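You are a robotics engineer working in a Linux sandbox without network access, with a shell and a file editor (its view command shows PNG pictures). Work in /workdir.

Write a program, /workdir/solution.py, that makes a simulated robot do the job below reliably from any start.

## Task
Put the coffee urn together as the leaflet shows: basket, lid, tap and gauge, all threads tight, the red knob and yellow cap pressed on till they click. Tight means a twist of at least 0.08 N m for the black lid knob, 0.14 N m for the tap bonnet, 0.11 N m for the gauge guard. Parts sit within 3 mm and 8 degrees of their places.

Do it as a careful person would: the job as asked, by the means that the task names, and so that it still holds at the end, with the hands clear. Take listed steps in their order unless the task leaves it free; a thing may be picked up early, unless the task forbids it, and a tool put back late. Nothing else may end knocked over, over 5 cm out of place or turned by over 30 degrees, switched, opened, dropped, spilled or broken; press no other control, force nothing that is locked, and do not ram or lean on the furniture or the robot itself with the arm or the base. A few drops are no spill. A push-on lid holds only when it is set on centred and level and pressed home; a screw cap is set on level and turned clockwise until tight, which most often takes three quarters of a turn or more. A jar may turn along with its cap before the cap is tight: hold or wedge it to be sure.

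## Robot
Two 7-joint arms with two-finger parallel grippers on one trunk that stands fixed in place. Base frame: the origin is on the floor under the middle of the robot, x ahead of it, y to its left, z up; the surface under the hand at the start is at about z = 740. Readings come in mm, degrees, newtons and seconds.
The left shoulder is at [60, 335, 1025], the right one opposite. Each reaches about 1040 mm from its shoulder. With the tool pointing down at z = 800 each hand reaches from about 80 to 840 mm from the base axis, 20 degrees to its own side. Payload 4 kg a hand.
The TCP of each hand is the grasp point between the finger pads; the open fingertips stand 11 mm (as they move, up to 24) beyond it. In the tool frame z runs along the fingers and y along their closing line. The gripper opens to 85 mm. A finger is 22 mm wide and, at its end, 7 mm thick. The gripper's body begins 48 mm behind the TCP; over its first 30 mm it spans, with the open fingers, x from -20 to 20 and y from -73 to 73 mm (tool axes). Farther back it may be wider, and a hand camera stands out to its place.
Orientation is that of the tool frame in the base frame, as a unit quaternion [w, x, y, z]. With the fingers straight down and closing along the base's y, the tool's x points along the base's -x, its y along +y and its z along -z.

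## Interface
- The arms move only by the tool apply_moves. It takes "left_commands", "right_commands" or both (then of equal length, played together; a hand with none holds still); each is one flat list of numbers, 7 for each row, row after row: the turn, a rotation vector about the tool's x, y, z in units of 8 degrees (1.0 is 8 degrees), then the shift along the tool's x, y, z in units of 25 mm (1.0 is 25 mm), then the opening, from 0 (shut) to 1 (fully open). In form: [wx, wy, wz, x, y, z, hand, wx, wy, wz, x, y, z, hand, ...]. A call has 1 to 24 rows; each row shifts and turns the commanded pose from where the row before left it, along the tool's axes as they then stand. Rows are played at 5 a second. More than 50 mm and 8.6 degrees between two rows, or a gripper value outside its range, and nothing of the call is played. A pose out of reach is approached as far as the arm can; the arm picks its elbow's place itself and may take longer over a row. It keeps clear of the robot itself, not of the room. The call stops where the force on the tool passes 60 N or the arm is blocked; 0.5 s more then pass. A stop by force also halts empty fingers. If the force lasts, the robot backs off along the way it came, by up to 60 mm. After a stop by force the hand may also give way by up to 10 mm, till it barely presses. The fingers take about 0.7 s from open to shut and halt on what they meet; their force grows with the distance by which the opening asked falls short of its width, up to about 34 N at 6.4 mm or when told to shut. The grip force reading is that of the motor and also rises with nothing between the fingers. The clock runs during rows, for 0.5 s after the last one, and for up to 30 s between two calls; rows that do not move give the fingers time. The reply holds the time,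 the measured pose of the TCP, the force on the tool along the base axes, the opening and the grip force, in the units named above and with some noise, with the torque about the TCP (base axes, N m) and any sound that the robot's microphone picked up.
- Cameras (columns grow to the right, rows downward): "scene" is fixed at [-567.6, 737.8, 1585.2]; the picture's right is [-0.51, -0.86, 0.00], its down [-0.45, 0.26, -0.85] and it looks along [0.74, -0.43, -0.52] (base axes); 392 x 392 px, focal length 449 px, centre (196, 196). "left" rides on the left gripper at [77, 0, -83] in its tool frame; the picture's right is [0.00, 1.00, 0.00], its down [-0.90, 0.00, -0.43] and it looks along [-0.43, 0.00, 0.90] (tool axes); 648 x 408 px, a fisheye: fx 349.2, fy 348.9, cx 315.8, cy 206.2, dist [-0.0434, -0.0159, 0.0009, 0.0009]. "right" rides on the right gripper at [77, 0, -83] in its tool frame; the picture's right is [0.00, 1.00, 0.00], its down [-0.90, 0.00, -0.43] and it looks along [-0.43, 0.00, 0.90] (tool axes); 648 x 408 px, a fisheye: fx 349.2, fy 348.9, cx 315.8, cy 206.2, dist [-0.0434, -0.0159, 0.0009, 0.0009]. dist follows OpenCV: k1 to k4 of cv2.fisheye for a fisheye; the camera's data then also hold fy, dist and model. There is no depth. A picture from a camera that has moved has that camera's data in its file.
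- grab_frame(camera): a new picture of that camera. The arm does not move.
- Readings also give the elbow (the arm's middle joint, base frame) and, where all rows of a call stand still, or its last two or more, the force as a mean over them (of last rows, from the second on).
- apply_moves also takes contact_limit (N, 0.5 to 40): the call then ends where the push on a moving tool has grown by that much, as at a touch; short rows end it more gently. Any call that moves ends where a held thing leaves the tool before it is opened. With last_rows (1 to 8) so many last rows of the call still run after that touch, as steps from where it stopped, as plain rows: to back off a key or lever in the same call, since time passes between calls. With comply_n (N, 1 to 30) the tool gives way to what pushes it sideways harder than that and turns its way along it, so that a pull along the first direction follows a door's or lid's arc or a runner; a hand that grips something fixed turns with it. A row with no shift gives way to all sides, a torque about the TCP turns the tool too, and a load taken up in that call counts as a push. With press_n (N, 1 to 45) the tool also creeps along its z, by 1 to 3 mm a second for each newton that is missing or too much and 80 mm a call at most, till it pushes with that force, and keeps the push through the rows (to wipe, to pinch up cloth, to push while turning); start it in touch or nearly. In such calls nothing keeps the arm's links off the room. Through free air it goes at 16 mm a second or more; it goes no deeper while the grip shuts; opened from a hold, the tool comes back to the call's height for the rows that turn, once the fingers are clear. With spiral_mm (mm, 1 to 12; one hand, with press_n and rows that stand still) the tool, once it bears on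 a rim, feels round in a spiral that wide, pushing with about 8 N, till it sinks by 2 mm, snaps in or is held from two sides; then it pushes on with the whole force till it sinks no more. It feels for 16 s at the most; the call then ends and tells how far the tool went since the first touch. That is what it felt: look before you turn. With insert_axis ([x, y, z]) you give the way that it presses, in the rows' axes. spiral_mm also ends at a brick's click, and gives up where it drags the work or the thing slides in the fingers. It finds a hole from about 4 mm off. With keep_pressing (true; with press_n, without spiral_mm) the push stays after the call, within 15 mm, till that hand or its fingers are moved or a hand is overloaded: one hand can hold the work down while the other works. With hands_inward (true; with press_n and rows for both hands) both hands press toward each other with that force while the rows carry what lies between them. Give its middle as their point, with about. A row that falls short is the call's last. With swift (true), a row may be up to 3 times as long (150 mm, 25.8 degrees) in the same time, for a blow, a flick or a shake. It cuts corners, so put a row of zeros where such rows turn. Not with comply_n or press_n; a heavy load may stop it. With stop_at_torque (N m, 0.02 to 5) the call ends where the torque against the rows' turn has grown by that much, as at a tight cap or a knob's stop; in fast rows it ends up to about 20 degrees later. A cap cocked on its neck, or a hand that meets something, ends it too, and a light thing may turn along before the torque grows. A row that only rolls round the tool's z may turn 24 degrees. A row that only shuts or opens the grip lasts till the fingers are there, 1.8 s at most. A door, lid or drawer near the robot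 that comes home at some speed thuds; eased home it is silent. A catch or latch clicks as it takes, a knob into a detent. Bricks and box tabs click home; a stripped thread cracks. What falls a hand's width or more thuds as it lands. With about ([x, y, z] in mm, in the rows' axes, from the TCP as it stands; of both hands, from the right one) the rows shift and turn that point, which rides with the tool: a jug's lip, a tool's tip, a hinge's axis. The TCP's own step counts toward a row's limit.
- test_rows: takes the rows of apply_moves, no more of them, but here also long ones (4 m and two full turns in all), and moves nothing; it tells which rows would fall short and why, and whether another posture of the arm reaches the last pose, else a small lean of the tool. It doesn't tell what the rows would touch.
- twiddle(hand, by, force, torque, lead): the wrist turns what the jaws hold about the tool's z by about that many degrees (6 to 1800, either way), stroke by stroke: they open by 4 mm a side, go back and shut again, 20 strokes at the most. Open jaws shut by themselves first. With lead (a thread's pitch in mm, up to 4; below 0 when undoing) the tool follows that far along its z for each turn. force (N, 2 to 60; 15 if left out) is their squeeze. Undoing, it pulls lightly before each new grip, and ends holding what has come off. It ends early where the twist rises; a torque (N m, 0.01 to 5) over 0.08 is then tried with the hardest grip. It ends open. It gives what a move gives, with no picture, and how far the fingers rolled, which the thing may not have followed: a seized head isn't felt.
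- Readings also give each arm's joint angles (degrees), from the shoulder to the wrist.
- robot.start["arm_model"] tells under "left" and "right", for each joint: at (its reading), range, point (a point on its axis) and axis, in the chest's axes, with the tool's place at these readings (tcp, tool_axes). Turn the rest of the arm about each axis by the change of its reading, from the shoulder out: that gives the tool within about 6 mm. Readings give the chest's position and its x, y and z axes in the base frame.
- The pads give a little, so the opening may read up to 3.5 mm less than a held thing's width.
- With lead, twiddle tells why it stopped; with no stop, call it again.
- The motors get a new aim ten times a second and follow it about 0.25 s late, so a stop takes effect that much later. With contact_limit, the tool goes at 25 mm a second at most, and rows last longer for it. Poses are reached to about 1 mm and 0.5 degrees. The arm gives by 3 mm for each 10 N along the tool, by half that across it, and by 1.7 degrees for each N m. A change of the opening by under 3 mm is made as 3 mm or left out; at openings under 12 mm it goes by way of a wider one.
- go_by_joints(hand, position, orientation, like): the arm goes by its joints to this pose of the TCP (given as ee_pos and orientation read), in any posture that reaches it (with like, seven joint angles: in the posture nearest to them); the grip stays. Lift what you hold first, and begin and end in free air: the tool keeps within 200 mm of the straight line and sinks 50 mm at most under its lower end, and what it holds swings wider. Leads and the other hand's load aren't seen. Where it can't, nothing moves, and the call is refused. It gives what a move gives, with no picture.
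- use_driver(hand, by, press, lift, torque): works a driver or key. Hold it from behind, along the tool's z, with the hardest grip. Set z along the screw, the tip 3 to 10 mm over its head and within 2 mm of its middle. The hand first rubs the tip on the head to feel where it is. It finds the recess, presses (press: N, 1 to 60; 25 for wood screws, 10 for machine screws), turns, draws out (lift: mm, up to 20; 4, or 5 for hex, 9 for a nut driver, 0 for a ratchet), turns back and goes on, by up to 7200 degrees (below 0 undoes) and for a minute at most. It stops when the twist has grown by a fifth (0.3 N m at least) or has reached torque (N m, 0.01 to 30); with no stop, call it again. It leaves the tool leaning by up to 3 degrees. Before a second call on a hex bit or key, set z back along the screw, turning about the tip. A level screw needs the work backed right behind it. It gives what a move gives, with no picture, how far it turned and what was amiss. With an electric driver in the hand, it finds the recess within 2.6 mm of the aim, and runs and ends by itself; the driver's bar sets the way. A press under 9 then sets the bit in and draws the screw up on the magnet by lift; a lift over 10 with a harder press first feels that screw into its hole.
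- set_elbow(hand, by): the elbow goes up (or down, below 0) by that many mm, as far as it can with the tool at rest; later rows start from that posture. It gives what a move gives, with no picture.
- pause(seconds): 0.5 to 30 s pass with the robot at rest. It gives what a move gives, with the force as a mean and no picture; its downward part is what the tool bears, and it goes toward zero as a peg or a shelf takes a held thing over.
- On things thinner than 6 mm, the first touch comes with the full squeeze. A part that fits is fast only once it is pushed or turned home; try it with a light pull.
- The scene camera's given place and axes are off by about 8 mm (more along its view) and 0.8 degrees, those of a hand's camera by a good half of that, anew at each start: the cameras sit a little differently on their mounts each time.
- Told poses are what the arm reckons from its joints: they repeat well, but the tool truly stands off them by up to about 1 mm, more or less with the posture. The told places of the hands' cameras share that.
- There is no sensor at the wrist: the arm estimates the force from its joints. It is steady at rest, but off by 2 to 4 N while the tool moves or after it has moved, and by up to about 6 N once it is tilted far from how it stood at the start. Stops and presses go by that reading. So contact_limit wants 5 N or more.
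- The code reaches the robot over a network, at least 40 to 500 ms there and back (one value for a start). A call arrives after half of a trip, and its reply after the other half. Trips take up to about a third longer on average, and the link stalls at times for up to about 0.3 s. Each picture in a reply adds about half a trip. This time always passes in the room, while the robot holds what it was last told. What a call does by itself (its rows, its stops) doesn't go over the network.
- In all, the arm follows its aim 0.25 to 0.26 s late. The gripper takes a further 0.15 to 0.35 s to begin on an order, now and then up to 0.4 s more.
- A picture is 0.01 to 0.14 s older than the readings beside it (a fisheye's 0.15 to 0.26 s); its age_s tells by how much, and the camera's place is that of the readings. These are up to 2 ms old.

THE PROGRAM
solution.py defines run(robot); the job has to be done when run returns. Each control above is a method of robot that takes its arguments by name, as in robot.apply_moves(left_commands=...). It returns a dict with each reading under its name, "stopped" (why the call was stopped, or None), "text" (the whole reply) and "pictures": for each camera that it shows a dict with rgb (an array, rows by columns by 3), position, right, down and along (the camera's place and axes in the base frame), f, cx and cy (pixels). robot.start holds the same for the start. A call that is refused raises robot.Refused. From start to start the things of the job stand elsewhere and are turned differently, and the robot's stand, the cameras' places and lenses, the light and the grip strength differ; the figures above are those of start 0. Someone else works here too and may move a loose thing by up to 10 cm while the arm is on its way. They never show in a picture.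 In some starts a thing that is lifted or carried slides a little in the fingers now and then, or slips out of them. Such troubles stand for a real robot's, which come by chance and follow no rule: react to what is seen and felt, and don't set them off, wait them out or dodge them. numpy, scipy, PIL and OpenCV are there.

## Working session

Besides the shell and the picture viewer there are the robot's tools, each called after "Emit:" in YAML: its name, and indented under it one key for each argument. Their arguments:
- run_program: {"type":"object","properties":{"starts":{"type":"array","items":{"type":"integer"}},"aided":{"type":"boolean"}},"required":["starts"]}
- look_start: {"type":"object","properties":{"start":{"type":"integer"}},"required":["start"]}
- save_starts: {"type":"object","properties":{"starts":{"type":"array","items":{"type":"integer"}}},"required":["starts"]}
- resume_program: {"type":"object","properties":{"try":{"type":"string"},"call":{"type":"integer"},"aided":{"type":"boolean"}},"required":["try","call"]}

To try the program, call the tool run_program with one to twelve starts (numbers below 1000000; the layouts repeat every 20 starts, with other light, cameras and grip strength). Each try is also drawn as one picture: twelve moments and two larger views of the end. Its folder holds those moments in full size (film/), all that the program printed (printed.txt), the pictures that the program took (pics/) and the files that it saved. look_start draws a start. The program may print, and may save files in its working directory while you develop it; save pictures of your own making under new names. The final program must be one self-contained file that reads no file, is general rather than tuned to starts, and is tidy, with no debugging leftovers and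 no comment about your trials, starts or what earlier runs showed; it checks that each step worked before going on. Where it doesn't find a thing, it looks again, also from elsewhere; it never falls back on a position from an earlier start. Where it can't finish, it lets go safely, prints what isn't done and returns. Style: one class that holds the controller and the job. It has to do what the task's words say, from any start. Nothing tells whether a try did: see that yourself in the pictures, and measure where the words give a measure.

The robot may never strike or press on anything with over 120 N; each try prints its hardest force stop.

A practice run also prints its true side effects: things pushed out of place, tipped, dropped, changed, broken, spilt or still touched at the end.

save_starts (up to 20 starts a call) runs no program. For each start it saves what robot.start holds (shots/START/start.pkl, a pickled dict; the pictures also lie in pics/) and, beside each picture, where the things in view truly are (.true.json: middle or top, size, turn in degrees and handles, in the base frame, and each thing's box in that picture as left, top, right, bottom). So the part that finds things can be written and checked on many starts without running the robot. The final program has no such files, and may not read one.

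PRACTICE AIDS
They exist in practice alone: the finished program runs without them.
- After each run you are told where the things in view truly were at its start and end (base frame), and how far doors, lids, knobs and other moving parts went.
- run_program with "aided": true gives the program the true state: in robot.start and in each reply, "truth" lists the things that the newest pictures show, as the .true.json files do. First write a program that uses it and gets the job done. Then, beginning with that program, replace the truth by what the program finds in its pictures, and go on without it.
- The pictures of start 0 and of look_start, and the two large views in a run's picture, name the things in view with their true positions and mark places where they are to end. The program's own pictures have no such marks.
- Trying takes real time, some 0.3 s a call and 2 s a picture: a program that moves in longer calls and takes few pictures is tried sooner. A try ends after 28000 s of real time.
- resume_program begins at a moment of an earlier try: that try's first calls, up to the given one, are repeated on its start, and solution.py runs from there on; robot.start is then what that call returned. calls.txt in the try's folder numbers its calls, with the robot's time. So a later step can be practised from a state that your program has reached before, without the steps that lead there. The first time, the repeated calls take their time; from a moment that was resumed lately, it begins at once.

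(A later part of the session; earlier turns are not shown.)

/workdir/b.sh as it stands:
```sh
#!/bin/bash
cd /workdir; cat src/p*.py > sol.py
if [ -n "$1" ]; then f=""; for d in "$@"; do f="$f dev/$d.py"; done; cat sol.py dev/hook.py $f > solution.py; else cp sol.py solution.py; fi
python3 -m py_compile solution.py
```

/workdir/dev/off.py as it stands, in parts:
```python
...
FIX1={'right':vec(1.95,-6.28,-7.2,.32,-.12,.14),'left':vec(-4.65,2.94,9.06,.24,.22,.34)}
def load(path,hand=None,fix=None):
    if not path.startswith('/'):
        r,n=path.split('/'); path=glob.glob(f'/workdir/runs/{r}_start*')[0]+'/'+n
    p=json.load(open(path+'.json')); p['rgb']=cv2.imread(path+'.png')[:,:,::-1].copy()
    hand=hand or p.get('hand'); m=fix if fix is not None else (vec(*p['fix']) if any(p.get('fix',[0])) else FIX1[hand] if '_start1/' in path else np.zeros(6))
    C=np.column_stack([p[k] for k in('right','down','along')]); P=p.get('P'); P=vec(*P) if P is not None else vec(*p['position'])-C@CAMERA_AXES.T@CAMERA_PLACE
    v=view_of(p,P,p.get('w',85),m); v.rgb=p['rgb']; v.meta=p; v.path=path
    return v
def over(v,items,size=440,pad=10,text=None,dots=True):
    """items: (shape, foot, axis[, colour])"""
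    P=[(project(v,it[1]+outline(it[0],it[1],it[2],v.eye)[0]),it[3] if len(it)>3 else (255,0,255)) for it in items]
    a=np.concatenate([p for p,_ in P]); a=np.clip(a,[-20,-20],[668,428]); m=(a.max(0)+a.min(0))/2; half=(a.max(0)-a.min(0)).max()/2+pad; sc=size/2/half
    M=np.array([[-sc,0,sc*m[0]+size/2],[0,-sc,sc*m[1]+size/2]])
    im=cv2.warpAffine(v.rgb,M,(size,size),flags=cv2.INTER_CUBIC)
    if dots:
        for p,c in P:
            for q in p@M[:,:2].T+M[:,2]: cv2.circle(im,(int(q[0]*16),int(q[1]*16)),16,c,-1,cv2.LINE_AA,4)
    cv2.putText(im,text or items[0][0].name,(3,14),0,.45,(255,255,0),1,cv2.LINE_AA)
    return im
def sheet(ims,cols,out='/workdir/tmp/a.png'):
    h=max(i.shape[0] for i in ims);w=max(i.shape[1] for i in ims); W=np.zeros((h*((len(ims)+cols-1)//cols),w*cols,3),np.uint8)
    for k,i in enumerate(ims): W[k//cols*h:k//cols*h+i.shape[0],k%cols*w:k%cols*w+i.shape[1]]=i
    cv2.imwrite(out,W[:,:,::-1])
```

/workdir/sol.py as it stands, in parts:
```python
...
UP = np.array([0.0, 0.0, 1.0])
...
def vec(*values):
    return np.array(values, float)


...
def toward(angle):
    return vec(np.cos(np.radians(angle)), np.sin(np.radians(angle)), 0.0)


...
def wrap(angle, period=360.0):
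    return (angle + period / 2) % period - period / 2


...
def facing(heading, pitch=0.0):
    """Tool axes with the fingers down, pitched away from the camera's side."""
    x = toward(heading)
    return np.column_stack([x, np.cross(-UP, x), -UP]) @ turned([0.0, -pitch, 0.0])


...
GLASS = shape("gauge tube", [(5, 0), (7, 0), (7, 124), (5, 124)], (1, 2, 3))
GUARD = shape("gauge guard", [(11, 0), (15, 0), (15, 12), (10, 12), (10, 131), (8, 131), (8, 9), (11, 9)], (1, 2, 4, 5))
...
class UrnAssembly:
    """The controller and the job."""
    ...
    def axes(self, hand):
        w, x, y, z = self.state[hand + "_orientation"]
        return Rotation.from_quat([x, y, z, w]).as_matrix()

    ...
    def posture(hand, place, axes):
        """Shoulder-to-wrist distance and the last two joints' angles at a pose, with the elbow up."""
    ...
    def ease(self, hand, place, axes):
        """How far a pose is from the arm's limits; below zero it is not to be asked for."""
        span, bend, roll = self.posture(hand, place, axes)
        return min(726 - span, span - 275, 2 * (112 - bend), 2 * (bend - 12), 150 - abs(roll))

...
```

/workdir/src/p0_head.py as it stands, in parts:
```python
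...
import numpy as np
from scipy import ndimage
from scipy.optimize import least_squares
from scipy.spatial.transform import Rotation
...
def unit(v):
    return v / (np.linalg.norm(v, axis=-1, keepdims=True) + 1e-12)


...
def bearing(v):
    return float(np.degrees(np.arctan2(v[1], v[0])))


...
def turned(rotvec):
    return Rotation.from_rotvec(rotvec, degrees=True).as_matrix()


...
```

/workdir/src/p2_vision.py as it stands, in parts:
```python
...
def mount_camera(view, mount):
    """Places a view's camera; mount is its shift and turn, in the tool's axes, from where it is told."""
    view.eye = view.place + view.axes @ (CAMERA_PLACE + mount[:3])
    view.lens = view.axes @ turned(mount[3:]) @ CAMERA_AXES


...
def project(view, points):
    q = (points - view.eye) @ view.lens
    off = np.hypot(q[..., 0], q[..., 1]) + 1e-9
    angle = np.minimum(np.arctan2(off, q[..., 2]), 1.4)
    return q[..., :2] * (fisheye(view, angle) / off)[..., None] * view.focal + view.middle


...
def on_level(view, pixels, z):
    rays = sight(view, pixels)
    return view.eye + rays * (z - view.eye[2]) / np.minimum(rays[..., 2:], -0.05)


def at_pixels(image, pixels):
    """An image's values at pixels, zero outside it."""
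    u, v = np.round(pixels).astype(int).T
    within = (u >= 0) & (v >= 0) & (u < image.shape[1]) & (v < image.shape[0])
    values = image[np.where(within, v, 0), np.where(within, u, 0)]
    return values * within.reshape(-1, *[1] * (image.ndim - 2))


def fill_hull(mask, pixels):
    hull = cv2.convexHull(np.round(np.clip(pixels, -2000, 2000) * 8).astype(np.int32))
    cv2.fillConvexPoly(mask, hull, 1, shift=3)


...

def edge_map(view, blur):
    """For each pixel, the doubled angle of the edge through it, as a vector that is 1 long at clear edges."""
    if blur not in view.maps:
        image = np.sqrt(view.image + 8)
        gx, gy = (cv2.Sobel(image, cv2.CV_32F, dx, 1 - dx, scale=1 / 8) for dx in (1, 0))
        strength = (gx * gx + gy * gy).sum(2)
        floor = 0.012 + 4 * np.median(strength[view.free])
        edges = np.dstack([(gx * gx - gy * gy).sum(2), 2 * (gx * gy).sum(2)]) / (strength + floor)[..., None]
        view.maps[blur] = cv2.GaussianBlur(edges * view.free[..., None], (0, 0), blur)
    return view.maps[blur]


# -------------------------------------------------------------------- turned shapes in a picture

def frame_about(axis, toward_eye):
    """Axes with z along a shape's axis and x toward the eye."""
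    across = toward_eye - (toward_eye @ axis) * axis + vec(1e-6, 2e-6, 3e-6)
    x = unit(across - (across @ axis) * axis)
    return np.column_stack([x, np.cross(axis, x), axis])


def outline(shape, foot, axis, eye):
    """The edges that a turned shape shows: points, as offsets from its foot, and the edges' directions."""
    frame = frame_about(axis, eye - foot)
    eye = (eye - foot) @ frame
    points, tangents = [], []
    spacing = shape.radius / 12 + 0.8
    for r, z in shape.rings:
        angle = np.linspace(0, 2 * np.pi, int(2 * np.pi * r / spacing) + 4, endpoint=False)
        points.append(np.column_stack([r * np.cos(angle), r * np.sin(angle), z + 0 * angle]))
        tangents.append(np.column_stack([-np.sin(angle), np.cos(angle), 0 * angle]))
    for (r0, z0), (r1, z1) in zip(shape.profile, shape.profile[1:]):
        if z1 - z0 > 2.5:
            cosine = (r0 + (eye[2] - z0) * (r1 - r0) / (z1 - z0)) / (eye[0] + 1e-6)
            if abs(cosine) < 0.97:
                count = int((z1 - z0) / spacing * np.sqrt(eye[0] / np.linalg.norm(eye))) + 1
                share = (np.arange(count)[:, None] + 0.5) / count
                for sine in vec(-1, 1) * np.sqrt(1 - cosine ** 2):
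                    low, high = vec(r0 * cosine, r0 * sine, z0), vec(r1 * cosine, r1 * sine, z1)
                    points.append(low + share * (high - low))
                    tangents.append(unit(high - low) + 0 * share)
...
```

View /workdir/tmp/a.png

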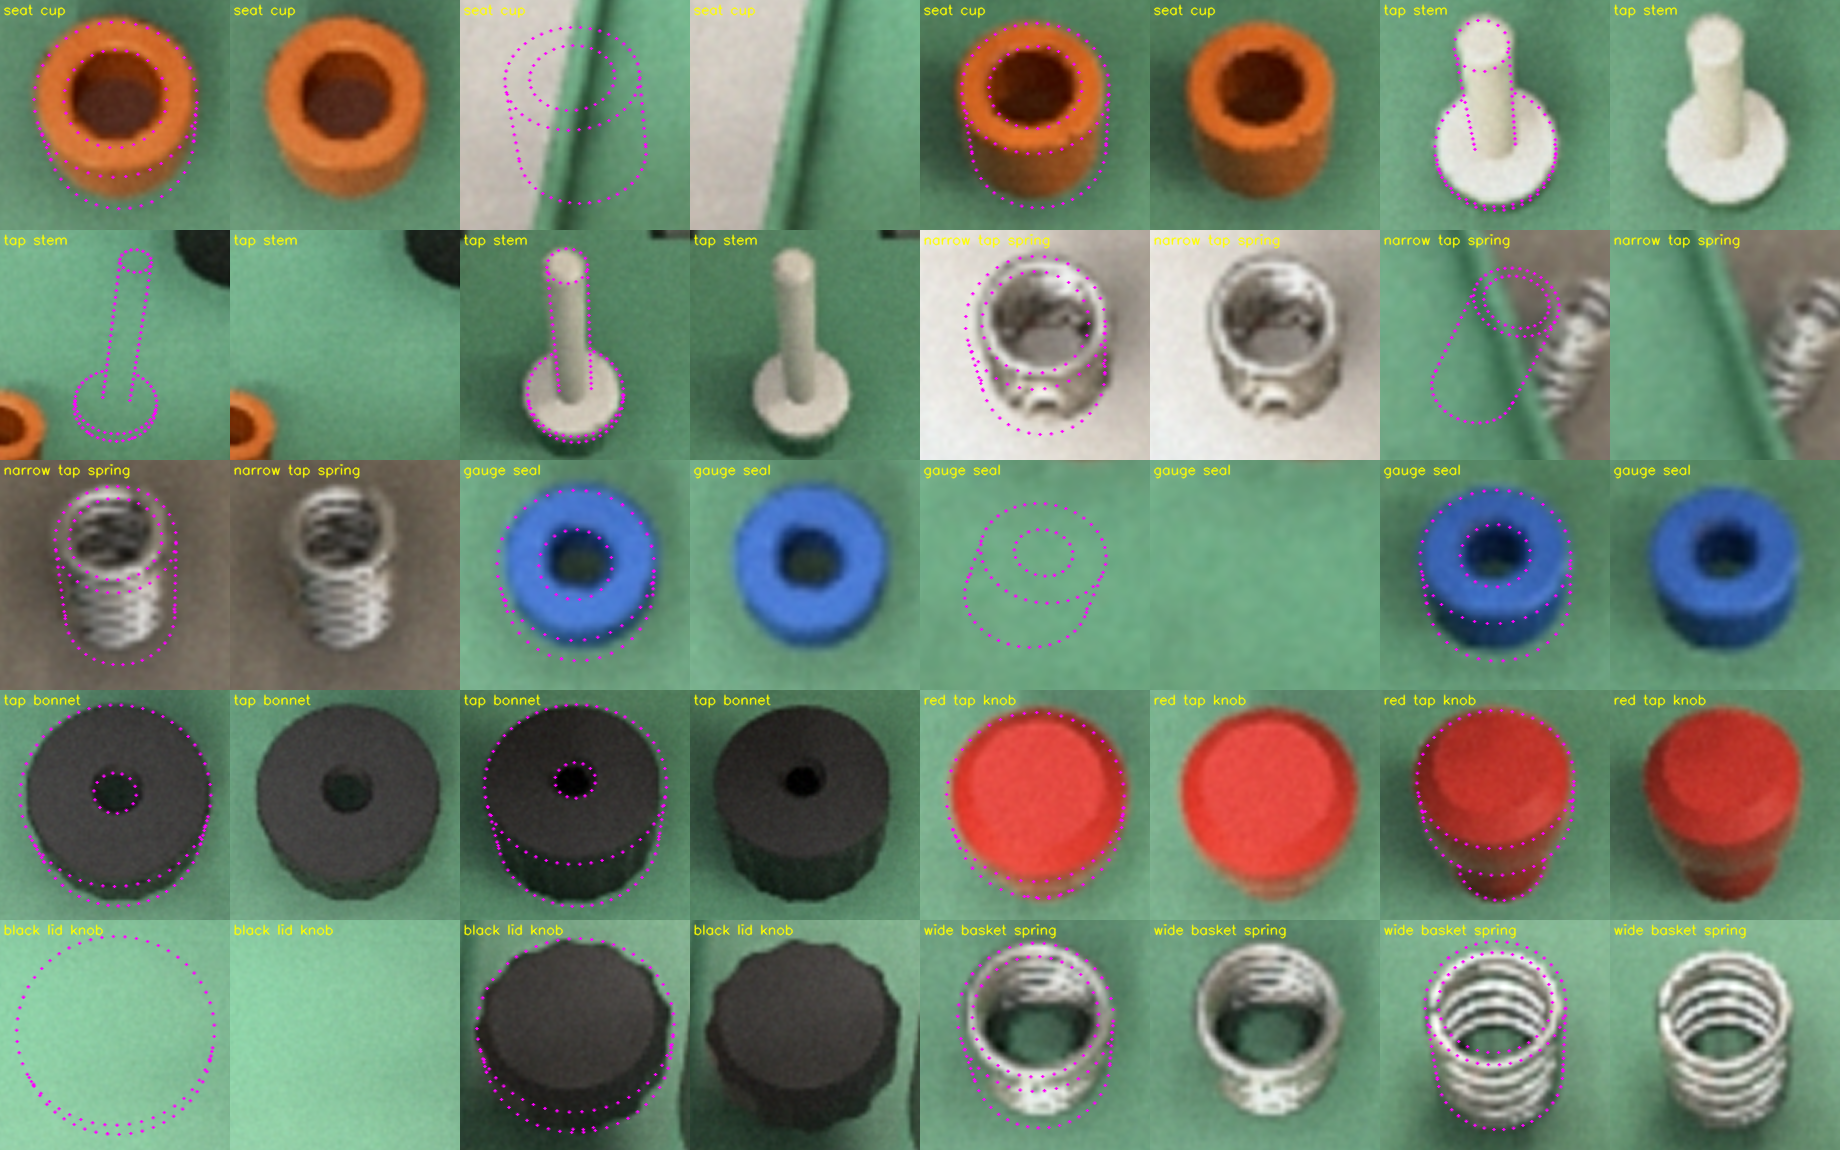

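```bash
cd /workdir && cat > dev/t3.py <<'E'
from off import *
import re
os.system("grep -h ' T ' ../runs/0{15,18,19,22}_start1/printed.txt | grep -E 'urn|cap|guard' | head")
U=vec(521,-15.5,0); 
I=[(GLASS,(640,-381,745),['019/gauge_tube_pre','019/gauge_guard_pre']),
(GUARD,(613,-437,745),['019/gauge_guard_pre','004/guard_a']),
]
ims=[];ims2=[]
for s,f,vs in I:
    for n in vs:
        v=load(n,'right'); ims.append(over(v,[(s,vec(*f),UP)],300,pad=6)); ims.append(over(v,[(s,vec(*f),UP)],300,pad=6,dots=False))
for n in ['022/gauge_cap_pre','015/tap0','018/gauge0','022/cap_over','021/guard_over','015/stem_over','015/bonnet_over','018/red_over']:
    v=load(n,'right'); ims.append(cv2.resize(v.rgb[:,120:528],(300,300),interpolation=cv2.INTER_AREA))
sheet(ims,4)
E
cd dev && python3 t3.py; cat e12.py | head -30
```

```text
   T tap1 coffee urn body ([488.0, -9.0, 847.0], -105.0, 0, [740.0, 955.0])
   T tap1 urn lid ([524.0, -17.0, 967.0], 100.0, 0, [946.0, 989.0])
   T guard_over gauge tube ([468.0, 84.0, 895.0], -38.0, 1, [833.0, 957.0])
   T guard_over gauge guard ([468.0, 83.0, 1025.0], -118.0, 0, [959.0, 1091.0])
   T guard_down gauge tube ([468.0, 84.0, 895.0], -38.0, 1, [833.0, 957.0])
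   T guard_down gauge guard ([467.0, 84.0, 1013.0], -118.0, 0, [948.0, 1079.0])
   T cap_over gauge cap ([466.0, 85.0, 977.0], 38.0, 0, [968.0, 987.0])
   T cap_over gauge guard ([467.0, 85.0, 887.0], -116.0, 0, [821.0, 952.0])
   T cap_down gauge cap ([466.0, 85.0, 957.0], 38.0, 0, [948.0, 967.0])
   T cap_p gauge cap ([466.0, 86.0, 957.0], 38.0, 0, [947.0, 967.0])
def run(robot):
    j=begin(robot); h='right'; H=118; g=vec(467.7,85,0)
    K.update({'gauge guard':{'centre':[613,-437,0]},'gauge cap':{'centre':[522,-531,0]},'gauge tube':{'centre':[640,-381,0]},'gauge seal':{'centre':[438.8,-398,0]}})
    fly(j,h,vec(360,-100,960),118,960)
    pick(j,h,'gauge seal',749.5,15,90,squeeze=6,z=960,pitch=10); g2=g+toward(H)*(fingertip(15)-3)*np.sin(np.radians(10))
    fly(j,h,vec(360,60,960),118,960,pitch=10)
    fly(j,h,at_height(g2,875),118,960,pitch=10); shot(j,h,'seal_over','gauge seal')
    lower(j,h,g2,845,step=1); shot(j,h,'seal_down','gauge seal')
    letgo(j,h,26,30); shot(j,h,'seal_done','gauge seal')
    fly(j,h,vec(360,0,1000),H,1000); fly(j,h,vec(400,-200,1000),H,1000)
    pick(j,h,'gauge tube',840,14,60,z=1000,squeeze=6)
    fly(j,h,vec(400,-200,1000),H,1000); fly(j,h,vec(350,100,1000),H,1000)
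    fly(j,h,at_height(g,975),H,1000); shot(j,h,'glass_over','gauge tube','gauge seal')
    lower(j,h,g,930); shot(j,h,'glass_down','gauge tube','gauge seal')
    for n in(12,20,27): press(j,h,n,5); shot(j,h,'glass_p','gauge tube','gauge seal')
```

View /workdir/tmp/a.png

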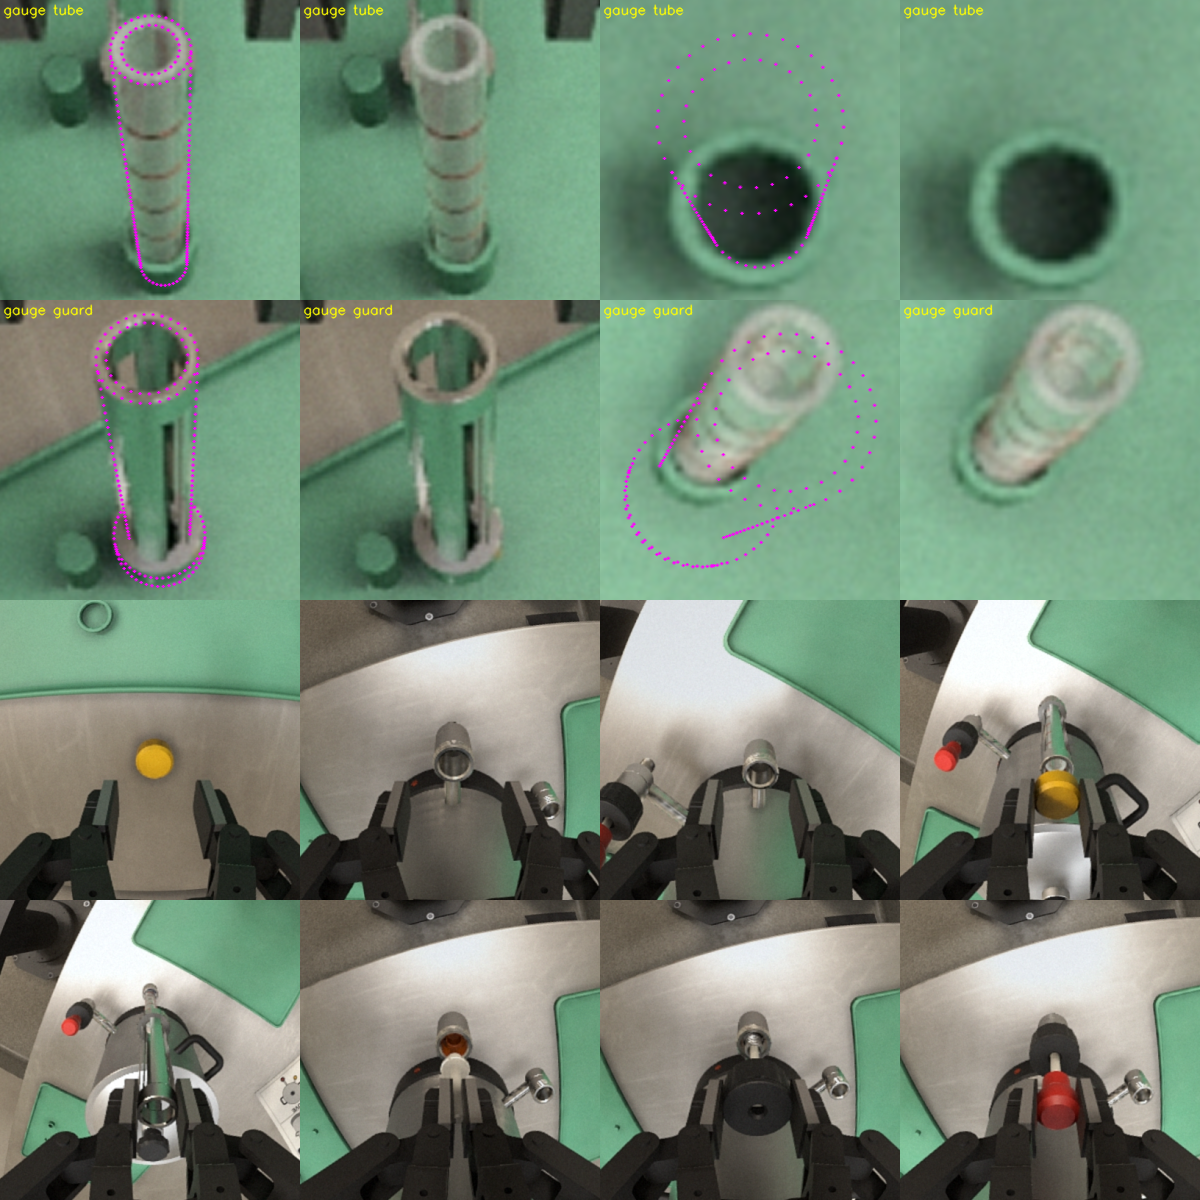

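```bash
cd /workdir && cat > dev/lay.py <<'E'
from off import *
def lay(s):
    T={}
    for f in glob.glob(f'/workdir/shots/{s}/pics/*.true.json'):
        t=json.load(open(f))
        for x in (t if isinstance(t,list) else t['things']): T[x['name']]=x
    return T
if __name__=='__main__':
  for s in range(20):
    T=lay(s); c=lambda n: '%4d,%4d'%tuple(T[n]['centre'][:2]) if n in T else '    -    '
    u=T['coffee urn body']; a=vec(*u['centre'])-35*toward(u['yaw']-90)
    g=T.get('gauge guard'); 
    print('%2d urn %3d,%4d tap %4d'%(s,a[0],a[1],wrap(u['yaw']-90)),'cup',c('seat cup'),'bask',c('coffee basket'),'pump',c('pump tube'),'lid',c('urn lid'),'filt',c('mesh filter'),'knob',c('black lid knob'),'seal',c('gauge seal'),'ns',c('narrow tap spring'),'guard',c('gauge guard'),g and (int(g['yaw']),g['tilt'],int(g['foot_top_z'][0])))
  e=lambda h,p,hd,pt=0: UrnAssembly.ease(UrnAssembly,h,p,facing(hd,pt)) if 0 else (lambda s,b,r:min(726-s,s-275,2*(112-b),2*(b-12),150-abs(r)))(*UrnAssembly.posture(h,p,facing(hd,pt)))
  for x,y in[(470,110),(505,110),(470,-100),(505,-100)]:
    U=vec(x,y,0)
    for d in(150,-20,-35):
        t=U+133*toward(d); g=U+116*toward(d-47)
        print(x,y,d,'tap',[int(e('right',t+UP*z,d+k)) for z in(860,960) for k in(-45,45)],'gauge',[int(e('right',g+UP*z,d-47+k)) for z in(850,1095) for k in(-30,30)],'top',int(e('right',U+UP*1040,30)),int(e('left',U+UP*1110,-30)))
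E
cd dev; python3 lay.py; cat ba.py | head -50
```

```text
 0 urn 519, 105 tap  167 cup  365, -91 bask  373, 372 pump  552, 340 lid  536, 484 filt  374, 516 knob  614,-379 seal  374,-261 ns  419,-320 guard  544,-407 (-57, 92, 731)
 1 urn 601, -51 tap  170 cup  415,-241 bask  475, 211 pump  655, 190 lid  650, 322 filt  467, 355 knob  556,-458 seal  439,-398 ns  459,-526 guard  613,-437 (-172, 0, 745)
 2 urn 510,  41 tap  -87 cup  415,-191 bask  451, 284 pump  623, 226 lid  628, 370 filt  473, 426 knob  658,-477 seal  393,-357 ns  424,-357 guard  598,-403 (68, 92, 736)
 3 urn 584,  46 tap  -98 cup  465,-191 bask  510, 254 pump  690, 227 lid  669, 370 filt  507, 398 knob  693,-476 seal  500,-396 ns  572,-478 guard  690,-391 (-90, 0, 745)
 4 urn 491,  23 tap  103 cup  365,-141 bask  381, 326 pump  558, 285 lid  549, 429 filt  389, 469 knob  533,-330 seal  399,-435 ns  316,-422 guard  529,-424 (159, 92, 735)
 5 urn 514, -52 tap  -86 cup  415,-291 bask  433, 204 pump  601, 133 lid  616, 277 filt  466, 344 knob  612,-582 seal  434,-467 ns  503,-497 guard  578,-445 (-40, 92, 736)
 6 urn 490, -23 tap -180 cup  315,-241 bask  365, 221 pump  541, 173 lid  537, 318 filt  379, 364 knob  498,-416 seal  402,-517 ns  237,-474 guard  520,-534 (-148, 92, 735)
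 7 urn 502,  48 tap   23 cup  365,-141 bask  385, 301 pump  565, 276 lid  543, 419 filt  380, 445 knob  608,-413 seal  344,-427 ns  386,-294 guard  534,-349 (164, 92, 740)
 8 urn 531, -49 tap -177 cup  415,-241 bask  447, 216 pump  625, 183 lid  609, 327 filt  448, 360 knob  559,-393 seal  516,-450 ns  458,-541 guard  632,-533 (-3, 92, 735)
 9 urn 509, -33 tap -167 cup  415,-241 bask  436, 204 pump  617, 181 lid  592, 324 filt  429, 348 knob  676,-532 seal  398,-388 ns  391,-517 guard  615,-418 (46, 90, 745)
10 urn 683, -37 tap -167 cup  515,-241 bask  522, 213 pump  698, 166 lid  693, 311 filt  535, 357 knob  675,-471 seal  526,-403 ns  492,-529 guard  771,-425 (-133, 0, 745)
11 urn 606,  58 tap -178 cup  465,-141 bask  488, 298 pump  669, 291 lid  633, 431 filt  468, 440 knob  641,-426 seal  438,-331 ns  479,-439 guard  621,-338 (50, 92, 736)
12 urn 467,   0 tap  171 cup  365,-191 bask  415, 276 pump  594, 244 lid  586, 376 filt  416, 420 knob  515,-346 seal  450,-473 ns  321,-333 guard  537,-386 (30, 92, 740)
13 urn 499,  -4 tap  -93 cup  365,-241 bask  375, 219 pump  554, 188 lid  537, 331 filt  368, 355 knob  518,-517 seal  348,-527 ns  340,-432 guard  512,-391 (-106, 92, 740)
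14 urn 490, -33 tap   80 cup  365,-191 bask  389, 269 pump  561, 212 lid  565, 357 filt  409, 412 knob  617,-463 seal  301,-404 ns  456,-492 guard  546,-470 (-2, 0, 740)
15 urn 639, -25 tap   91 cup  515,-191 bask  536, 252 pump  713, 210 lid  705, 354 filt  545, 395 knob  673,-346 seal  622,-494 ns  557,-459 guard  770,-406 (-157, 0, 745)
16 urn 657,   1 tap    4 cup  515,-191 bask  552, 252 pump  732, 224 lid  713, 367 filt  550, 396 knob  687,-354 seal  521,-421 ns  472,-397 guard  740,-391 (-90, 0, 745)
17 urn 581, -32 tap  173 cup  415,-241 bask  426, 211 pump  606, 186 lid  584, 329 filt  421, 355 knob  578,-525 seal  370,-517 ns  435,-528 guard  592,-451 (-18, 92, 740)
18 urn 587,  -9 tap   91 cup  429,-188 bask  453, 245 pump  634, 238 lid  598, 378 filt  434, 388 knob  609,-382 seal  509,-490 ns  484,-349 guard  612,-475 (15, 92, 735)
19 urn 524,  22 tap -171 cup  415,-191 bask  459, 251 pump  640, 239 lid  608, 380 filt  443, 394 knob  663,-415 seal  394,-470 ns  480,-364 guard  563,-478 (157, 92, 735)
470 110 150 tap [97, 15, 68, 15] gauge [35, 35, -50, -50] top 36 43
470 110 -20 tap [42, 42, 14, 14] gauge [16, 76, 16, 27] top 36 43
470 110 -35 tap [34, 73, 34, 44] gauge [0, 60, 0, 35] top 36 43
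505 110 150 tap [91, 12, 63, 12] gauge [15, 15, -68, -68] top 17 38
505 110 -20 tap [15, 15, -11, -11] gauge [18, 78, 16, 16] top 17 38
505 110 -35 tap [36, 45, 17, 17] gauge [2, 62, 2, 27] top 17 38
470 -100 150 tap [64, 0, 90, 0] gauge [81, 59, 39, 39] top 67 7
470 -100 -20 tap [65, 96, 65, 74] gauge [37, 71, 37, 47] top 67 7
470 -100 -35 tap [52, 90, 52, 80] gauge [22, 65, 22, 51] top 67 7
505 -100 150 tap [69, -2, 87, -2] gauge [87, 56, 33, 33] top 62 -13
505 -100 -20 tap [66, 94, 65, 65] gauge [38, 78, 38, 42] top 62 -13
505 -100 -35 tap [54, 98, 54, 72] gauge [23, 72, 23, 47] top 62 -13
from vis import *
import pickle
def ba(views,rings,fix0=np.zeros(6),free_fix=True,reaches=(10,6,3,2,2),zfix=None):
    # rings: name,[x,y,z,r],pol
    x=np.r_[fix0,np.concatenate([A(r[1]) for r in rings])]; x0=x.copy()
    for reach in reaches:
        obs=[]
        for vi,v in enumerate(views):
            v.fix=x[:6]; v.hand=handmask(v)
            for j,r in enumerate(rings):
                p=x[6+4*j:10+4*j]; X,T,D=ring(p[:3],p[3]); e,n,ok,b=edges(v,X,T,D,reach,r[2])
                if len(r)>3: ok&=r[3]*((campose(v)[0]-X)*D).sum(1)>0
                if ok.sum()>10: obs.append((vi,j,D[ok],e[ok],n[ok]))
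        def res(x,split=False):
            o=[((proj(views[vi],x[6+4*j:9+4*j]+x[9+4*j]*D,x[:6])-e)*n).sum(1) for vi,j,D,e,n in obs]
            if split: return o
            return np.concatenate(o+[(x[:6]-x0[:6])*(.02 if free_fix else 1e3),(x[6:]-x0[6:])*(.02 if reach<4 else .5),[(x[8]-zfix)*100] if zfix else []])
        x=least_squares(res,x,loss='soft_l1',f_scale=.3 if reach<4 else 1).x
    o=res(x,True)
    print('fix',x[:6])
    for j,r in enumerate(rings): print('%-14s'%r[0],x[6+4*j:10+4*j],' '.join('%.2f'%np.median(abs(e)) for e,ob in zip(o,obs) if ob[1]==j))
    for v in views: v.fix=x[:6]
    return x
if __name__=='__main__':
    VR=[load(f'../runs/005_start1/cal_right{i}') for i in range(9)]
    rr=[('spreader',[615,-276,747,61],-1),('red',[485,-366,773,11],0,-1),('bonnet',[490,-301,768,17.5],1,-1),('knob',[556,-458,771,16],1,-1)]
    x=ba(VR,rr[:1]); x=ba(VR,rr,x[:6],reaches=(5,3,2,2))
    ims=[]
    for v in VR:
        im=draw(v,np.concatenate([proj(v,ring(x[6+4*j:9+4*j],x[9+4*j])[0]) for j in range(len(rr))])); im[cv2.Canny(v.hand.astype(np.uint8)*255,1,1)>0]=(0,255,255); ims.append(im)
    VL=[load(f'../runs/005_start1/cal_left{i}') for i in range(9)]
    rl=[('filter',[467,355,748,51],-1),('basket',[475,211,793,60],0),('lid',[650,322,752,78],0,-1)]
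    y=ba(VL,rl[:1]); y=ba(VL,rl,y[:6],reaches=(5,3,2,2))
    for v in VL[4:7]:
        im=draw(v,np.concatenate([proj(v,ring(y[6+4*j:9+4*j],y[9+4*j])[0]) for j in range(len(rl))])); im[cv2.Canny(v.hand.astype(np.uint8)*255,1,1)>0]=(0,255,255); ims.append(im)
    sheet(ims[3:],3,'../tmp/a.png')
    pickle.dump({'right':x[:6],'left':y[:6]},open('fix1.pkl','wb'))
```

```bash
cd /workdir
python3 - <<'E'
s=open('src/p2_vision.py').read()
i=s.index('def edge_map')
s=s[:i]+'''def edge_map(view, blur):
    """For each pixel, the doubled angle of the edge through it, as a complex number of size 1 at clear edges."""
    if "edges" not in view.maps:
        image = np.sqrt(view.image + 8)
        gx, gy = (cv2.Sobel(image, cv2.CV_32F, dx, 1 - dx, scale=1 / 8) for dx in (1, 0))
        strength = (gx * gx + gy * gy).sum(2)
        floor = 0.02 + 4 * np.median(strength[view.free])
        edges = np.dstack([(gx * gx - gy * gy).sum(2), 2 * (gx * gy).sum(2)]) / (strength + floor)[..., None]
        view.maps["edges"] = edges * view.free[..., None]
    if blur not in view.maps:
        view.maps[blur] = cv2.GaussianBlur(view.maps["edges"], (0, 0), blur)
    return view.maps[blur]


def ramp(values, low, high):
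    return np.clip((values - low) / (high - low), 0, 1)


def colour_map(view, colour):
    """How well each pixel fits a colour, from 0 to 1."""
    if colour not in view.maps:
        hue, saturation, value = cv2.split(cv2.cvtColor(view.image / 255, cv2.COLOR_RGB2HSV))
        green = ramp(abs(wrap(hue - 135)), 65, 45) * ramp(saturation, 0.1, 0.22)
        if colour in HUES:
            middle, spread = HUES[colour]
            fit = ramp(abs(wrap(hue - middle)), spread + 6, spread) * ramp(saturation, 0.4, 0.6)
        else:
            plain = (1 - green) * ramp(saturation, 0.6, 0.4)
            fit = {"green": green, "black": ramp(value, 0.4, 0.26), "white": plain * ramp(value, 0.35, 0.55),
                   "steel": 0.5 + 0.5 * plain * ramp(value, 0.1, 0.25), "mirror": np.ones_like(hue)}[colour]
        view.maps[colour] = (fit * view.free).astype(np.float32)
    return view.maps[colour]


def sample(image, pixels):
    """An image's values between pixels, zero outside it."""
    return cv2.remap(image, pixels[None].astype(np.float32), None, cv2.INTER_LINEAR)[0]


# -------------------------------------------------------------------- turned shapes in a picture

def frame_about(axis, toward_eye):
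    """Axes with z along a shape's axis and x toward the eye."""
    across = toward_eye - (toward_eye @ axis) * axis + vec(1e-6, 2e-6, 3e-6)
    x = unit(across - (across @ axis) * axis)
    return np.column_stack([x, np.cross(axis, x), axis])


def unhidden(shape, points, eye):
    """Which points the shape itself leaves in sight; all is in the shape's own axes."""
    steps = np.geomspace(0.8, 2 * shape.radius + shape.height, 40)[:, None, None]
    path = points + steps * unit(eye - points)
    cells = np.stack([np.hypot(path[..., 0], path[..., 1]), path[..., 2]], -1) * SECTION_SCALE
    covered = at_pixels(shape.section, cells.reshape(-1, 2)).reshape(len(steps), -1).any(0)
    return ~covered & (points[:, 2] >= shape.shown_from)


def appearance(shape, foot, axis, eye):
    """What a turned shape shows, as offsets from its foot: edge points, their directions, surface points."""
    frame = frame_about(axis, eye - foot)
    eye = (eye - foot) @ frame
    points, tangents = [shape.ring_points], [shape.ring_tangents]
    for (r0, z0), (r1, z1) in zip(shape.profile, shape.profile[1:]):
        if z1 - z0 > 2.5:
            cosine = (r0 + (eye[2] - z0) * (r1 - r0) / (z1 - z0)) / (eye[0] + 1e-6)
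            if abs(cosine) < 0.97:
                count = int((z1 - z0) / shape.spacing * eye[0] / np.linalg.norm(eye)) + 1
                share = (np.arange(count)[:, None] + 0.5) / count
                for sine in vec(-1, 1) * np.sqrt(1 - cosine ** 2):
                    low, high = vec(r0 * cosine, r0 * sine, z0), vec(r1 * cosine, r1 * sine, z1)
                    points.append(low + share * (high - low))
                    tangents.append(unit(high - low) + 0 * share)
    points, tangents = np.concatenate(points), np.concatenate(tangents)
    shown = unhidden(shape, points, eye)
    return points[shown] @ frame.T, tangents[shown] @ frame.T, shape.skin[unhidden(shape, shape.skin, eye)] @ frame.T


def in_picture(view, points, tangents):
    """Where edge points fall in a picture, and the doubled angles of their edges' normals there."""
    pixels, ahead = project(view, np.stack([points, points + 0.2 * tangents]))
    u, v = unit(ahead - pixels).T
    return pixels, np.column_stack([v * v - u * u, -2 * u * v])


def silhouette(view, shape, foot, axis):
    frame = frame_about(axis, view.eye - foot)
    angle = np.radians(np.arange(0, 360, 10))
    circle = np.outer(np.cos(angle), frame[:, 0]) + np.outer(np.sin(angle), frame[:, 1])
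    rings = project(view, foot + shape.profile[:, :1, None] * circle + shape.profile[:, 1:, None] * axis)
    mask = np.zeros(view.free.shape, np.uint8)
    for low, high in zip(rings, rings[1:]):
        fill_hull(mask, np.concatenate([low, high]))
    return mask > 0


def agreement(view, shape, foot, axis):
    """How well a picture bears a pose out (up to 1), and the share of the shape's edges that it could show."""
    points, tangents, skin = appearance(shape, foot, axis, view.eye)
    pixels, normals = in_picture(view, foot + points, tangents)
    skin = project(view, foot + skin)
    seen, skin_seen = at_pixels(view.free, pixels), at_pixels(view.free, skin)
    if seen.sum() < 8 or not skin_seen.any():
        return 0.0, 0.0
    edges = (sample(edge_map(view, 0.7), pixels) * normals).sum(1)[seen].mean()
    return float(edges * sample(colour_map(view, shape.colour), skin)[skin_seen].mean()), float(seen.mean())


def refine(views, shape, foot, axis, freedom, blurs=(2.0, 0.7)):
    """Moves a pose, by the rows of freedom (a shift and a turn about the middle), onto the pictures' edges."""
    freedom = np.array(freedom, float)
    for blur in blurs:
        half = axis * shape.height / 2
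        looks = [(view, edge_map(view, blur), *appearance(shape, foot, axis, view.eye)[:2]) for view in views]

        def misfit(amounts):
            change = amounts @ freedom
            turn = turned(change[3:]).T
            total = 0.0
            for view, edges, points, tangents in looks:
                pixels, normals = in_picture(view, foot + half + change[:3] + (points - half) @ turn, tangents @ turn)
                total -= (sample(edges, pixels) * normals).sum() / len(pixels)
            return total

        simplex = np.vstack([np.zeros(len(freedom)), np.eye(len(freedom)) * blur])
        change = minimize(misfit, simplex[0], method="Nelder-Mead",
                          options={"initial_simplex": simplex, "xatol": 0.04 * blur, "fatol": 1.0}).x @ freedom
        axis = turned(change[3:]) @ axis
        foot = foot + half + change[:3] - axis * shape.height / 2
    return foot, axis


def scan(view, shape, level, axes, wanted, count):
    """The likeliest poses of a shape whose middle is on a level, with one of the axes, where wanted(places)."""
    scale = view.focal[0] / max(view.eye[2] - level, 60.0)
    stride = int(np.clip(round(scale * shape.radius / 9), 1, 4))
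    blur = max(0.7 * stride, 1.0)
    edges = edge_map(view, blur).view(np.complex64)[..., 0]
    pad, tile = 400, 54 if len(axes) == 1 else 81
    edges, colours = np.pad(edges, pad), np.pad(colour_map(view, shape.colour), pad)
    flat = vec(1, edges.shape[1])
    found = []
    for top, left in np.ndindex(-(-view.free.shape[0] // tile), -(-view.free.shape[1] // tile)):
        grid = np.mgrid[left * tile:(left + 1) * tile:stride, top * tile:(top + 1) * tile:stride].reshape(2, -1).T
        places = on_level(view, grid, level)
        keep = wanted(places) & at_pixels(view.free, grid)
        if not keep.any():
            continue
        grid, places = grid[keep], places[keep]
        middle, cells = places.mean(0), ((grid + pad) @ flat).astype(int)[:, None]
        best = []
        for axis in axes:
            foot = middle - axis * shape.height / 2
            points, tangents, skin = appearance(shape, foot, axis, view.eye)
            pick = np.linspace(0, len(points) - 1, 70).astype(int)
            pixels, normals = in_picture(view, foot + points[pick], tangents[pick])
            skin = project(view, foot + skin[::len(skin) // 16 + 1])
            at_edge, at_skin = ((np.round(np.clip(p - project(view, middle), 1 - pad, pad - 1)) @ flat).astype(int)
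                                for p in (pixels, skin))
            score = (edges[cells + at_edge] @ (normals @ [1, -1j]).astype(np.complex64)).real / len(pick)
            score *= colours[cells + at_skin].mean(1)
            best.append((score.max(), places[score.argmax()] - axis * shape.height / 2, axis))
        found += sorted(best, key=lambda entry: -entry[0])[:2]
    return [entry[1:] for entry in sorted(found, key=lambda entry: -entry[0])[:count]]
'''
open('src/p2_vision.py','w').write(s)
h=open('src/p0_head.py').read().replace("from scipy import ndimage\nfrom scipy.optimize import least_squares","from scipy.optimize import least_squares, minimize")
open('src/p0_head.py','w').write(h)
E
cat > src/p1_parts.py <<'E'
# -------------------------------------------------------------------- the parts

SECTION_SCALE = 4
HUES = {"red": (3, 8), "orange": (24, 8), "amber": (36, 12), "yellow": (45, 8), "blue": (220, 18)}


def circle(count):
    angle = np.linspace(0, 2 * np.pi, count, endpoint=False)
    return np.column_stack([np.cos(angle), np.sin(angle), 0 * angle])


def shape(name, colour, profile, rings, shown_from=-1.0):
    """A turned shape. Its profile is (radius, height) pairs up the outside, over the top and down the
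    inside; rings are the indices of those that show as edges."""
    profile = np.array(profile, float)
    radius, height = profile.max(0)
    section = np.zeros((int(height * SECTION_SCALE) + 2, int(radius * SECTION_SCALE) + 2), np.uint8)
    cv2.fillPoly(section, [np.round(profile * SECTION_SCALE).astype(np.int32)], 1)
    spacing = radius / 12 + 0.6
    circles = [(circle(int(2 * np.pi * r / spacing) + 4), r, z) for r, z in profile[list(rings)]]
    bands = [a + (b - a) * t for a, b in zip(profile, profile[1:]) for t in (0.3, 0.7)]
    return SimpleNamespace(
        name=name, colour=colour, profile=profile, radius=radius, height=height, spacing=spacing,
        shown_from=shown_from, section=cv2.erode(section, np.ones((3, 3), np.uint8)) > 0,
        ring_points=np.concatenate([c * r + UP * z for c, r, z in circles]),
        ring_tangents=np.concatenate([np.cross(UP, c) for c, _, _ in circles]),
        skin=np.concatenate([circle(int(5 + 9 * r / radius)) * r + UP * z for r, z in bands]))


PUMP = shape("pump tube", "steel", [(0, 0), (25, 0), (25, 2), (5, 15), (5, 76), (10, 76), (10, 79), (5, 79), (5, 165),
                                    (3.3, 165), (3.3, 150), (0, 150)], (2, 6, 8, 9))
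WIDE_SPRING = shape("wide basket spring", "steel", [(7.7, 0), (9.5, 0), (9.5, 21.5), (7.7, 21.5), (7.7, 0)], (1, 2, 3))
BASKET = shape("coffee basket", "steel", [(6, 0), (58, 0), (58, 46), (60, 46), (60, 48), (57, 48), (57, 3), (8, 3),
                                          (8, 46), (6, 46)], (1, 4, 5, 6, 8, 9))
FILTER = shape("mesh filter", "mirror", [(10, 0), (54, 0), (54, 3), (50, 3), (13, 3), (13, 22), (10, 22)], (1, 2, 3, 4, 5, 6))
SPREADER = shape("water spreader", "steel", [(6, 0), (61, 0), (61, 2.5), (11, 2.5), (11, 16), (6, 16)], (2, 3, 4, 5))
LID = shape("urn lid", "steel", [(0, 0), (70, 0), (70, 9), (78, 9), (78, 11.5), (70, 13), (12, 22), (12, 31), (3, 31),
                                 (3, 43), (0, 43)], (4, 6, 7, 9))
KNOB = shape("black lid knob", "black", [(0, 0), (10, 0), (10, 12), (17, 16), (17, 25), (14, 28), (0, 28)], (1, 3, 4))
CUP = shape("seat cup", "orange", [(0, 0), (9.2, 0), (9.2, 18), (5.3, 18), (5.3, 6), (0, 6)], (1, 2, 3))
STEM = shape("tap stem", "white", [(0, 0), (5, 0), (5, 12), (9, 12), (9, 15), (3, 15), (3, 62), (0, 62)], (3, 4, 6), 11)
NARROW_SPRING = shape("narrow tap spring", "steel", [(5.2, 0), (6.8, 0), (6.8, 19.5), (5.2, 19.5), (5.2, 0)], (1, 2, 3))
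BONNET = shape("tap bonnet", "black", [(14, 0), (17.5, 0), (17.5, 23), (4.5, 23), (4.5, 18), (14, 18)], (1, 2, 3))
RED_KNOB = shape("red tap knob", "red", [(0, 0), (7, 0), (7, 14), (11, 19), (11, 28), (8.5, 31), (0, 31)], (1, 3, 4))
SEAL = shape("gauge seal", "blue", [(3.2, 0), (7.2, 0), (7.2, 9), (3.2, 9)], (1, 2, 3))
GLASS = shape("gauge tube", "steel", [(5, 0), (7, 0), (7, 124), (5, 124)], (1, 2, 3), 14)
GUARD = shape("gauge guard", "mirror", [(11, 0), (15, 0), (15, 12), (10, 12), (10, 131), (8, 131), (8, 9), (11, 9)], (1, 2, 4, 5))
CAP = shape("gauge cap", "yellow", [(0, 0), (12.5, 0), (12.5, 16), (10.5, 19), (0, 19)], (1, 2))
TAP = shape("tap", "mirror", [(0, 0), (13.5, 0), (13.5, 45), (11.5, 45), (10, 43.5), (10, 13), (0, 13)], (1, 2, 3, 4))
SOCKET = shape("gauge socket", "mirror", [(0, 0), (11.5, 0), (11.5, 30), (9.3, 30), (8, 28.7), (8, 13), (0, 13)], (1, 2, 3, 4))
URN = shape("coffee urn body", "mirror", [(0, 0), (78, 0), (78, 30), (74, 30), (74, 212), (75.5, 212), (75.5, 215), (72.5, 215),
                                          (72.5, 50), (0, 50)], (1, 6, 7))


E
sed -i 's/outline(it\[0\]/appearance(it[0]/' dev/off.py
./b.sh; cat > dev/t4.py <<'E'
from off import *
XY=np.eye(6)[:2]; XYZ=np.eye(6)[:3]
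def calib(views,sh,z0,guess):
    mount=np.zeros(6); mark=vec(*guess,z0); top=UP*2.5
    for rnd in range(2):
        pix=[]
        for v in views:
            mount_camera(v,mount); f=mark
            if rnd==0: f=scan(v,sh,z0+sh.height/2,[UP],lambda p:np.hypot(*(p-mark)[:,:2].T)<35,1)[0][0]
            f,_=refine([v],sh,f,UP,np.diag([1,1,3,0,0,0])[:3],(3,1.5,.7) if rnd==0 else (1.5,.7)); pix.append(project(v,f+top)); print('  ',f,np.array(agreement(v,sh,f,UP)))
        def res(x):
            for v in views: mount_camera(v,x[:6])
            return np.concatenate([project(v,vec(x[6],x[7],z0)+top)-p for v,p in zip(views,pix)]+[x[:6]*[.01,.01,.01,.1,.1,.1]])
        r=least_squares(res,np.r_[mount,mark[:2]],loss='soft_l1',f_scale=.3); mount=r.x[:6]; mark=vec(*r.x[6:],z0); print(r.x,abs(r.fun[:-6]).round(2))
t=time.time()
calib([load(f'005/cal_right{i}','right') for i in range(9)],SPREADER,745,(620,-270)); print(FIX1['right'],time.time()-t)
calib([load(f'005/cal_left{i}','left') for i in range(9)],FILTER,745,(460,350)); print(FIX1['left'])
for i in range(9):
    v=load(f'005/cal_right{i}','right'); print(v.place,bearing(v.axes[:,0]))
E
cd dev; python3 t4.py
```

```text
Traceback (most recent call last):
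  File "/workdir/dev/t4.py", line 16, in <module>
    calib([load(f'005/cal_right{i}','right') for i in range(9)],SPREADER,745,(620,-270)); print(FIX1['right'],time.time()-t)
    ~~~~~^^^^^^^^^^^^^^^^^^^^^^^^^^^^^^^^^^^^^^^^^^^^^^^^^^^^^^^^^^^^^^^^^^^^^^^^^^^^^^^
  File "/workdir/dev/t4.py", line 9, in calib
    if rnd==0: f=scan(v,sh,z0+sh.height/2,[UP],lambda p:np.hypot(*(p-mark)[:,:2].T)<35,1)[0][0]
                 ~~~~^^^^^^^^^^^^^^^^^^^^^^^^^^^^^^^^^^^^^^^^^^^^^^^^^^^^^^^^^^^^^^^^^^^^
  File "/workdir/sol.py", line 372, in scan
    score = (edges[cells + at_edge] @ (normals @ [1, -1j]).astype(np.complex64)).real / len(pick)
             ~~~~~^^^^^^^^^^^^^^^^^
IndexError: index 682713 is out of bounds for axis 0 with size 1208
```

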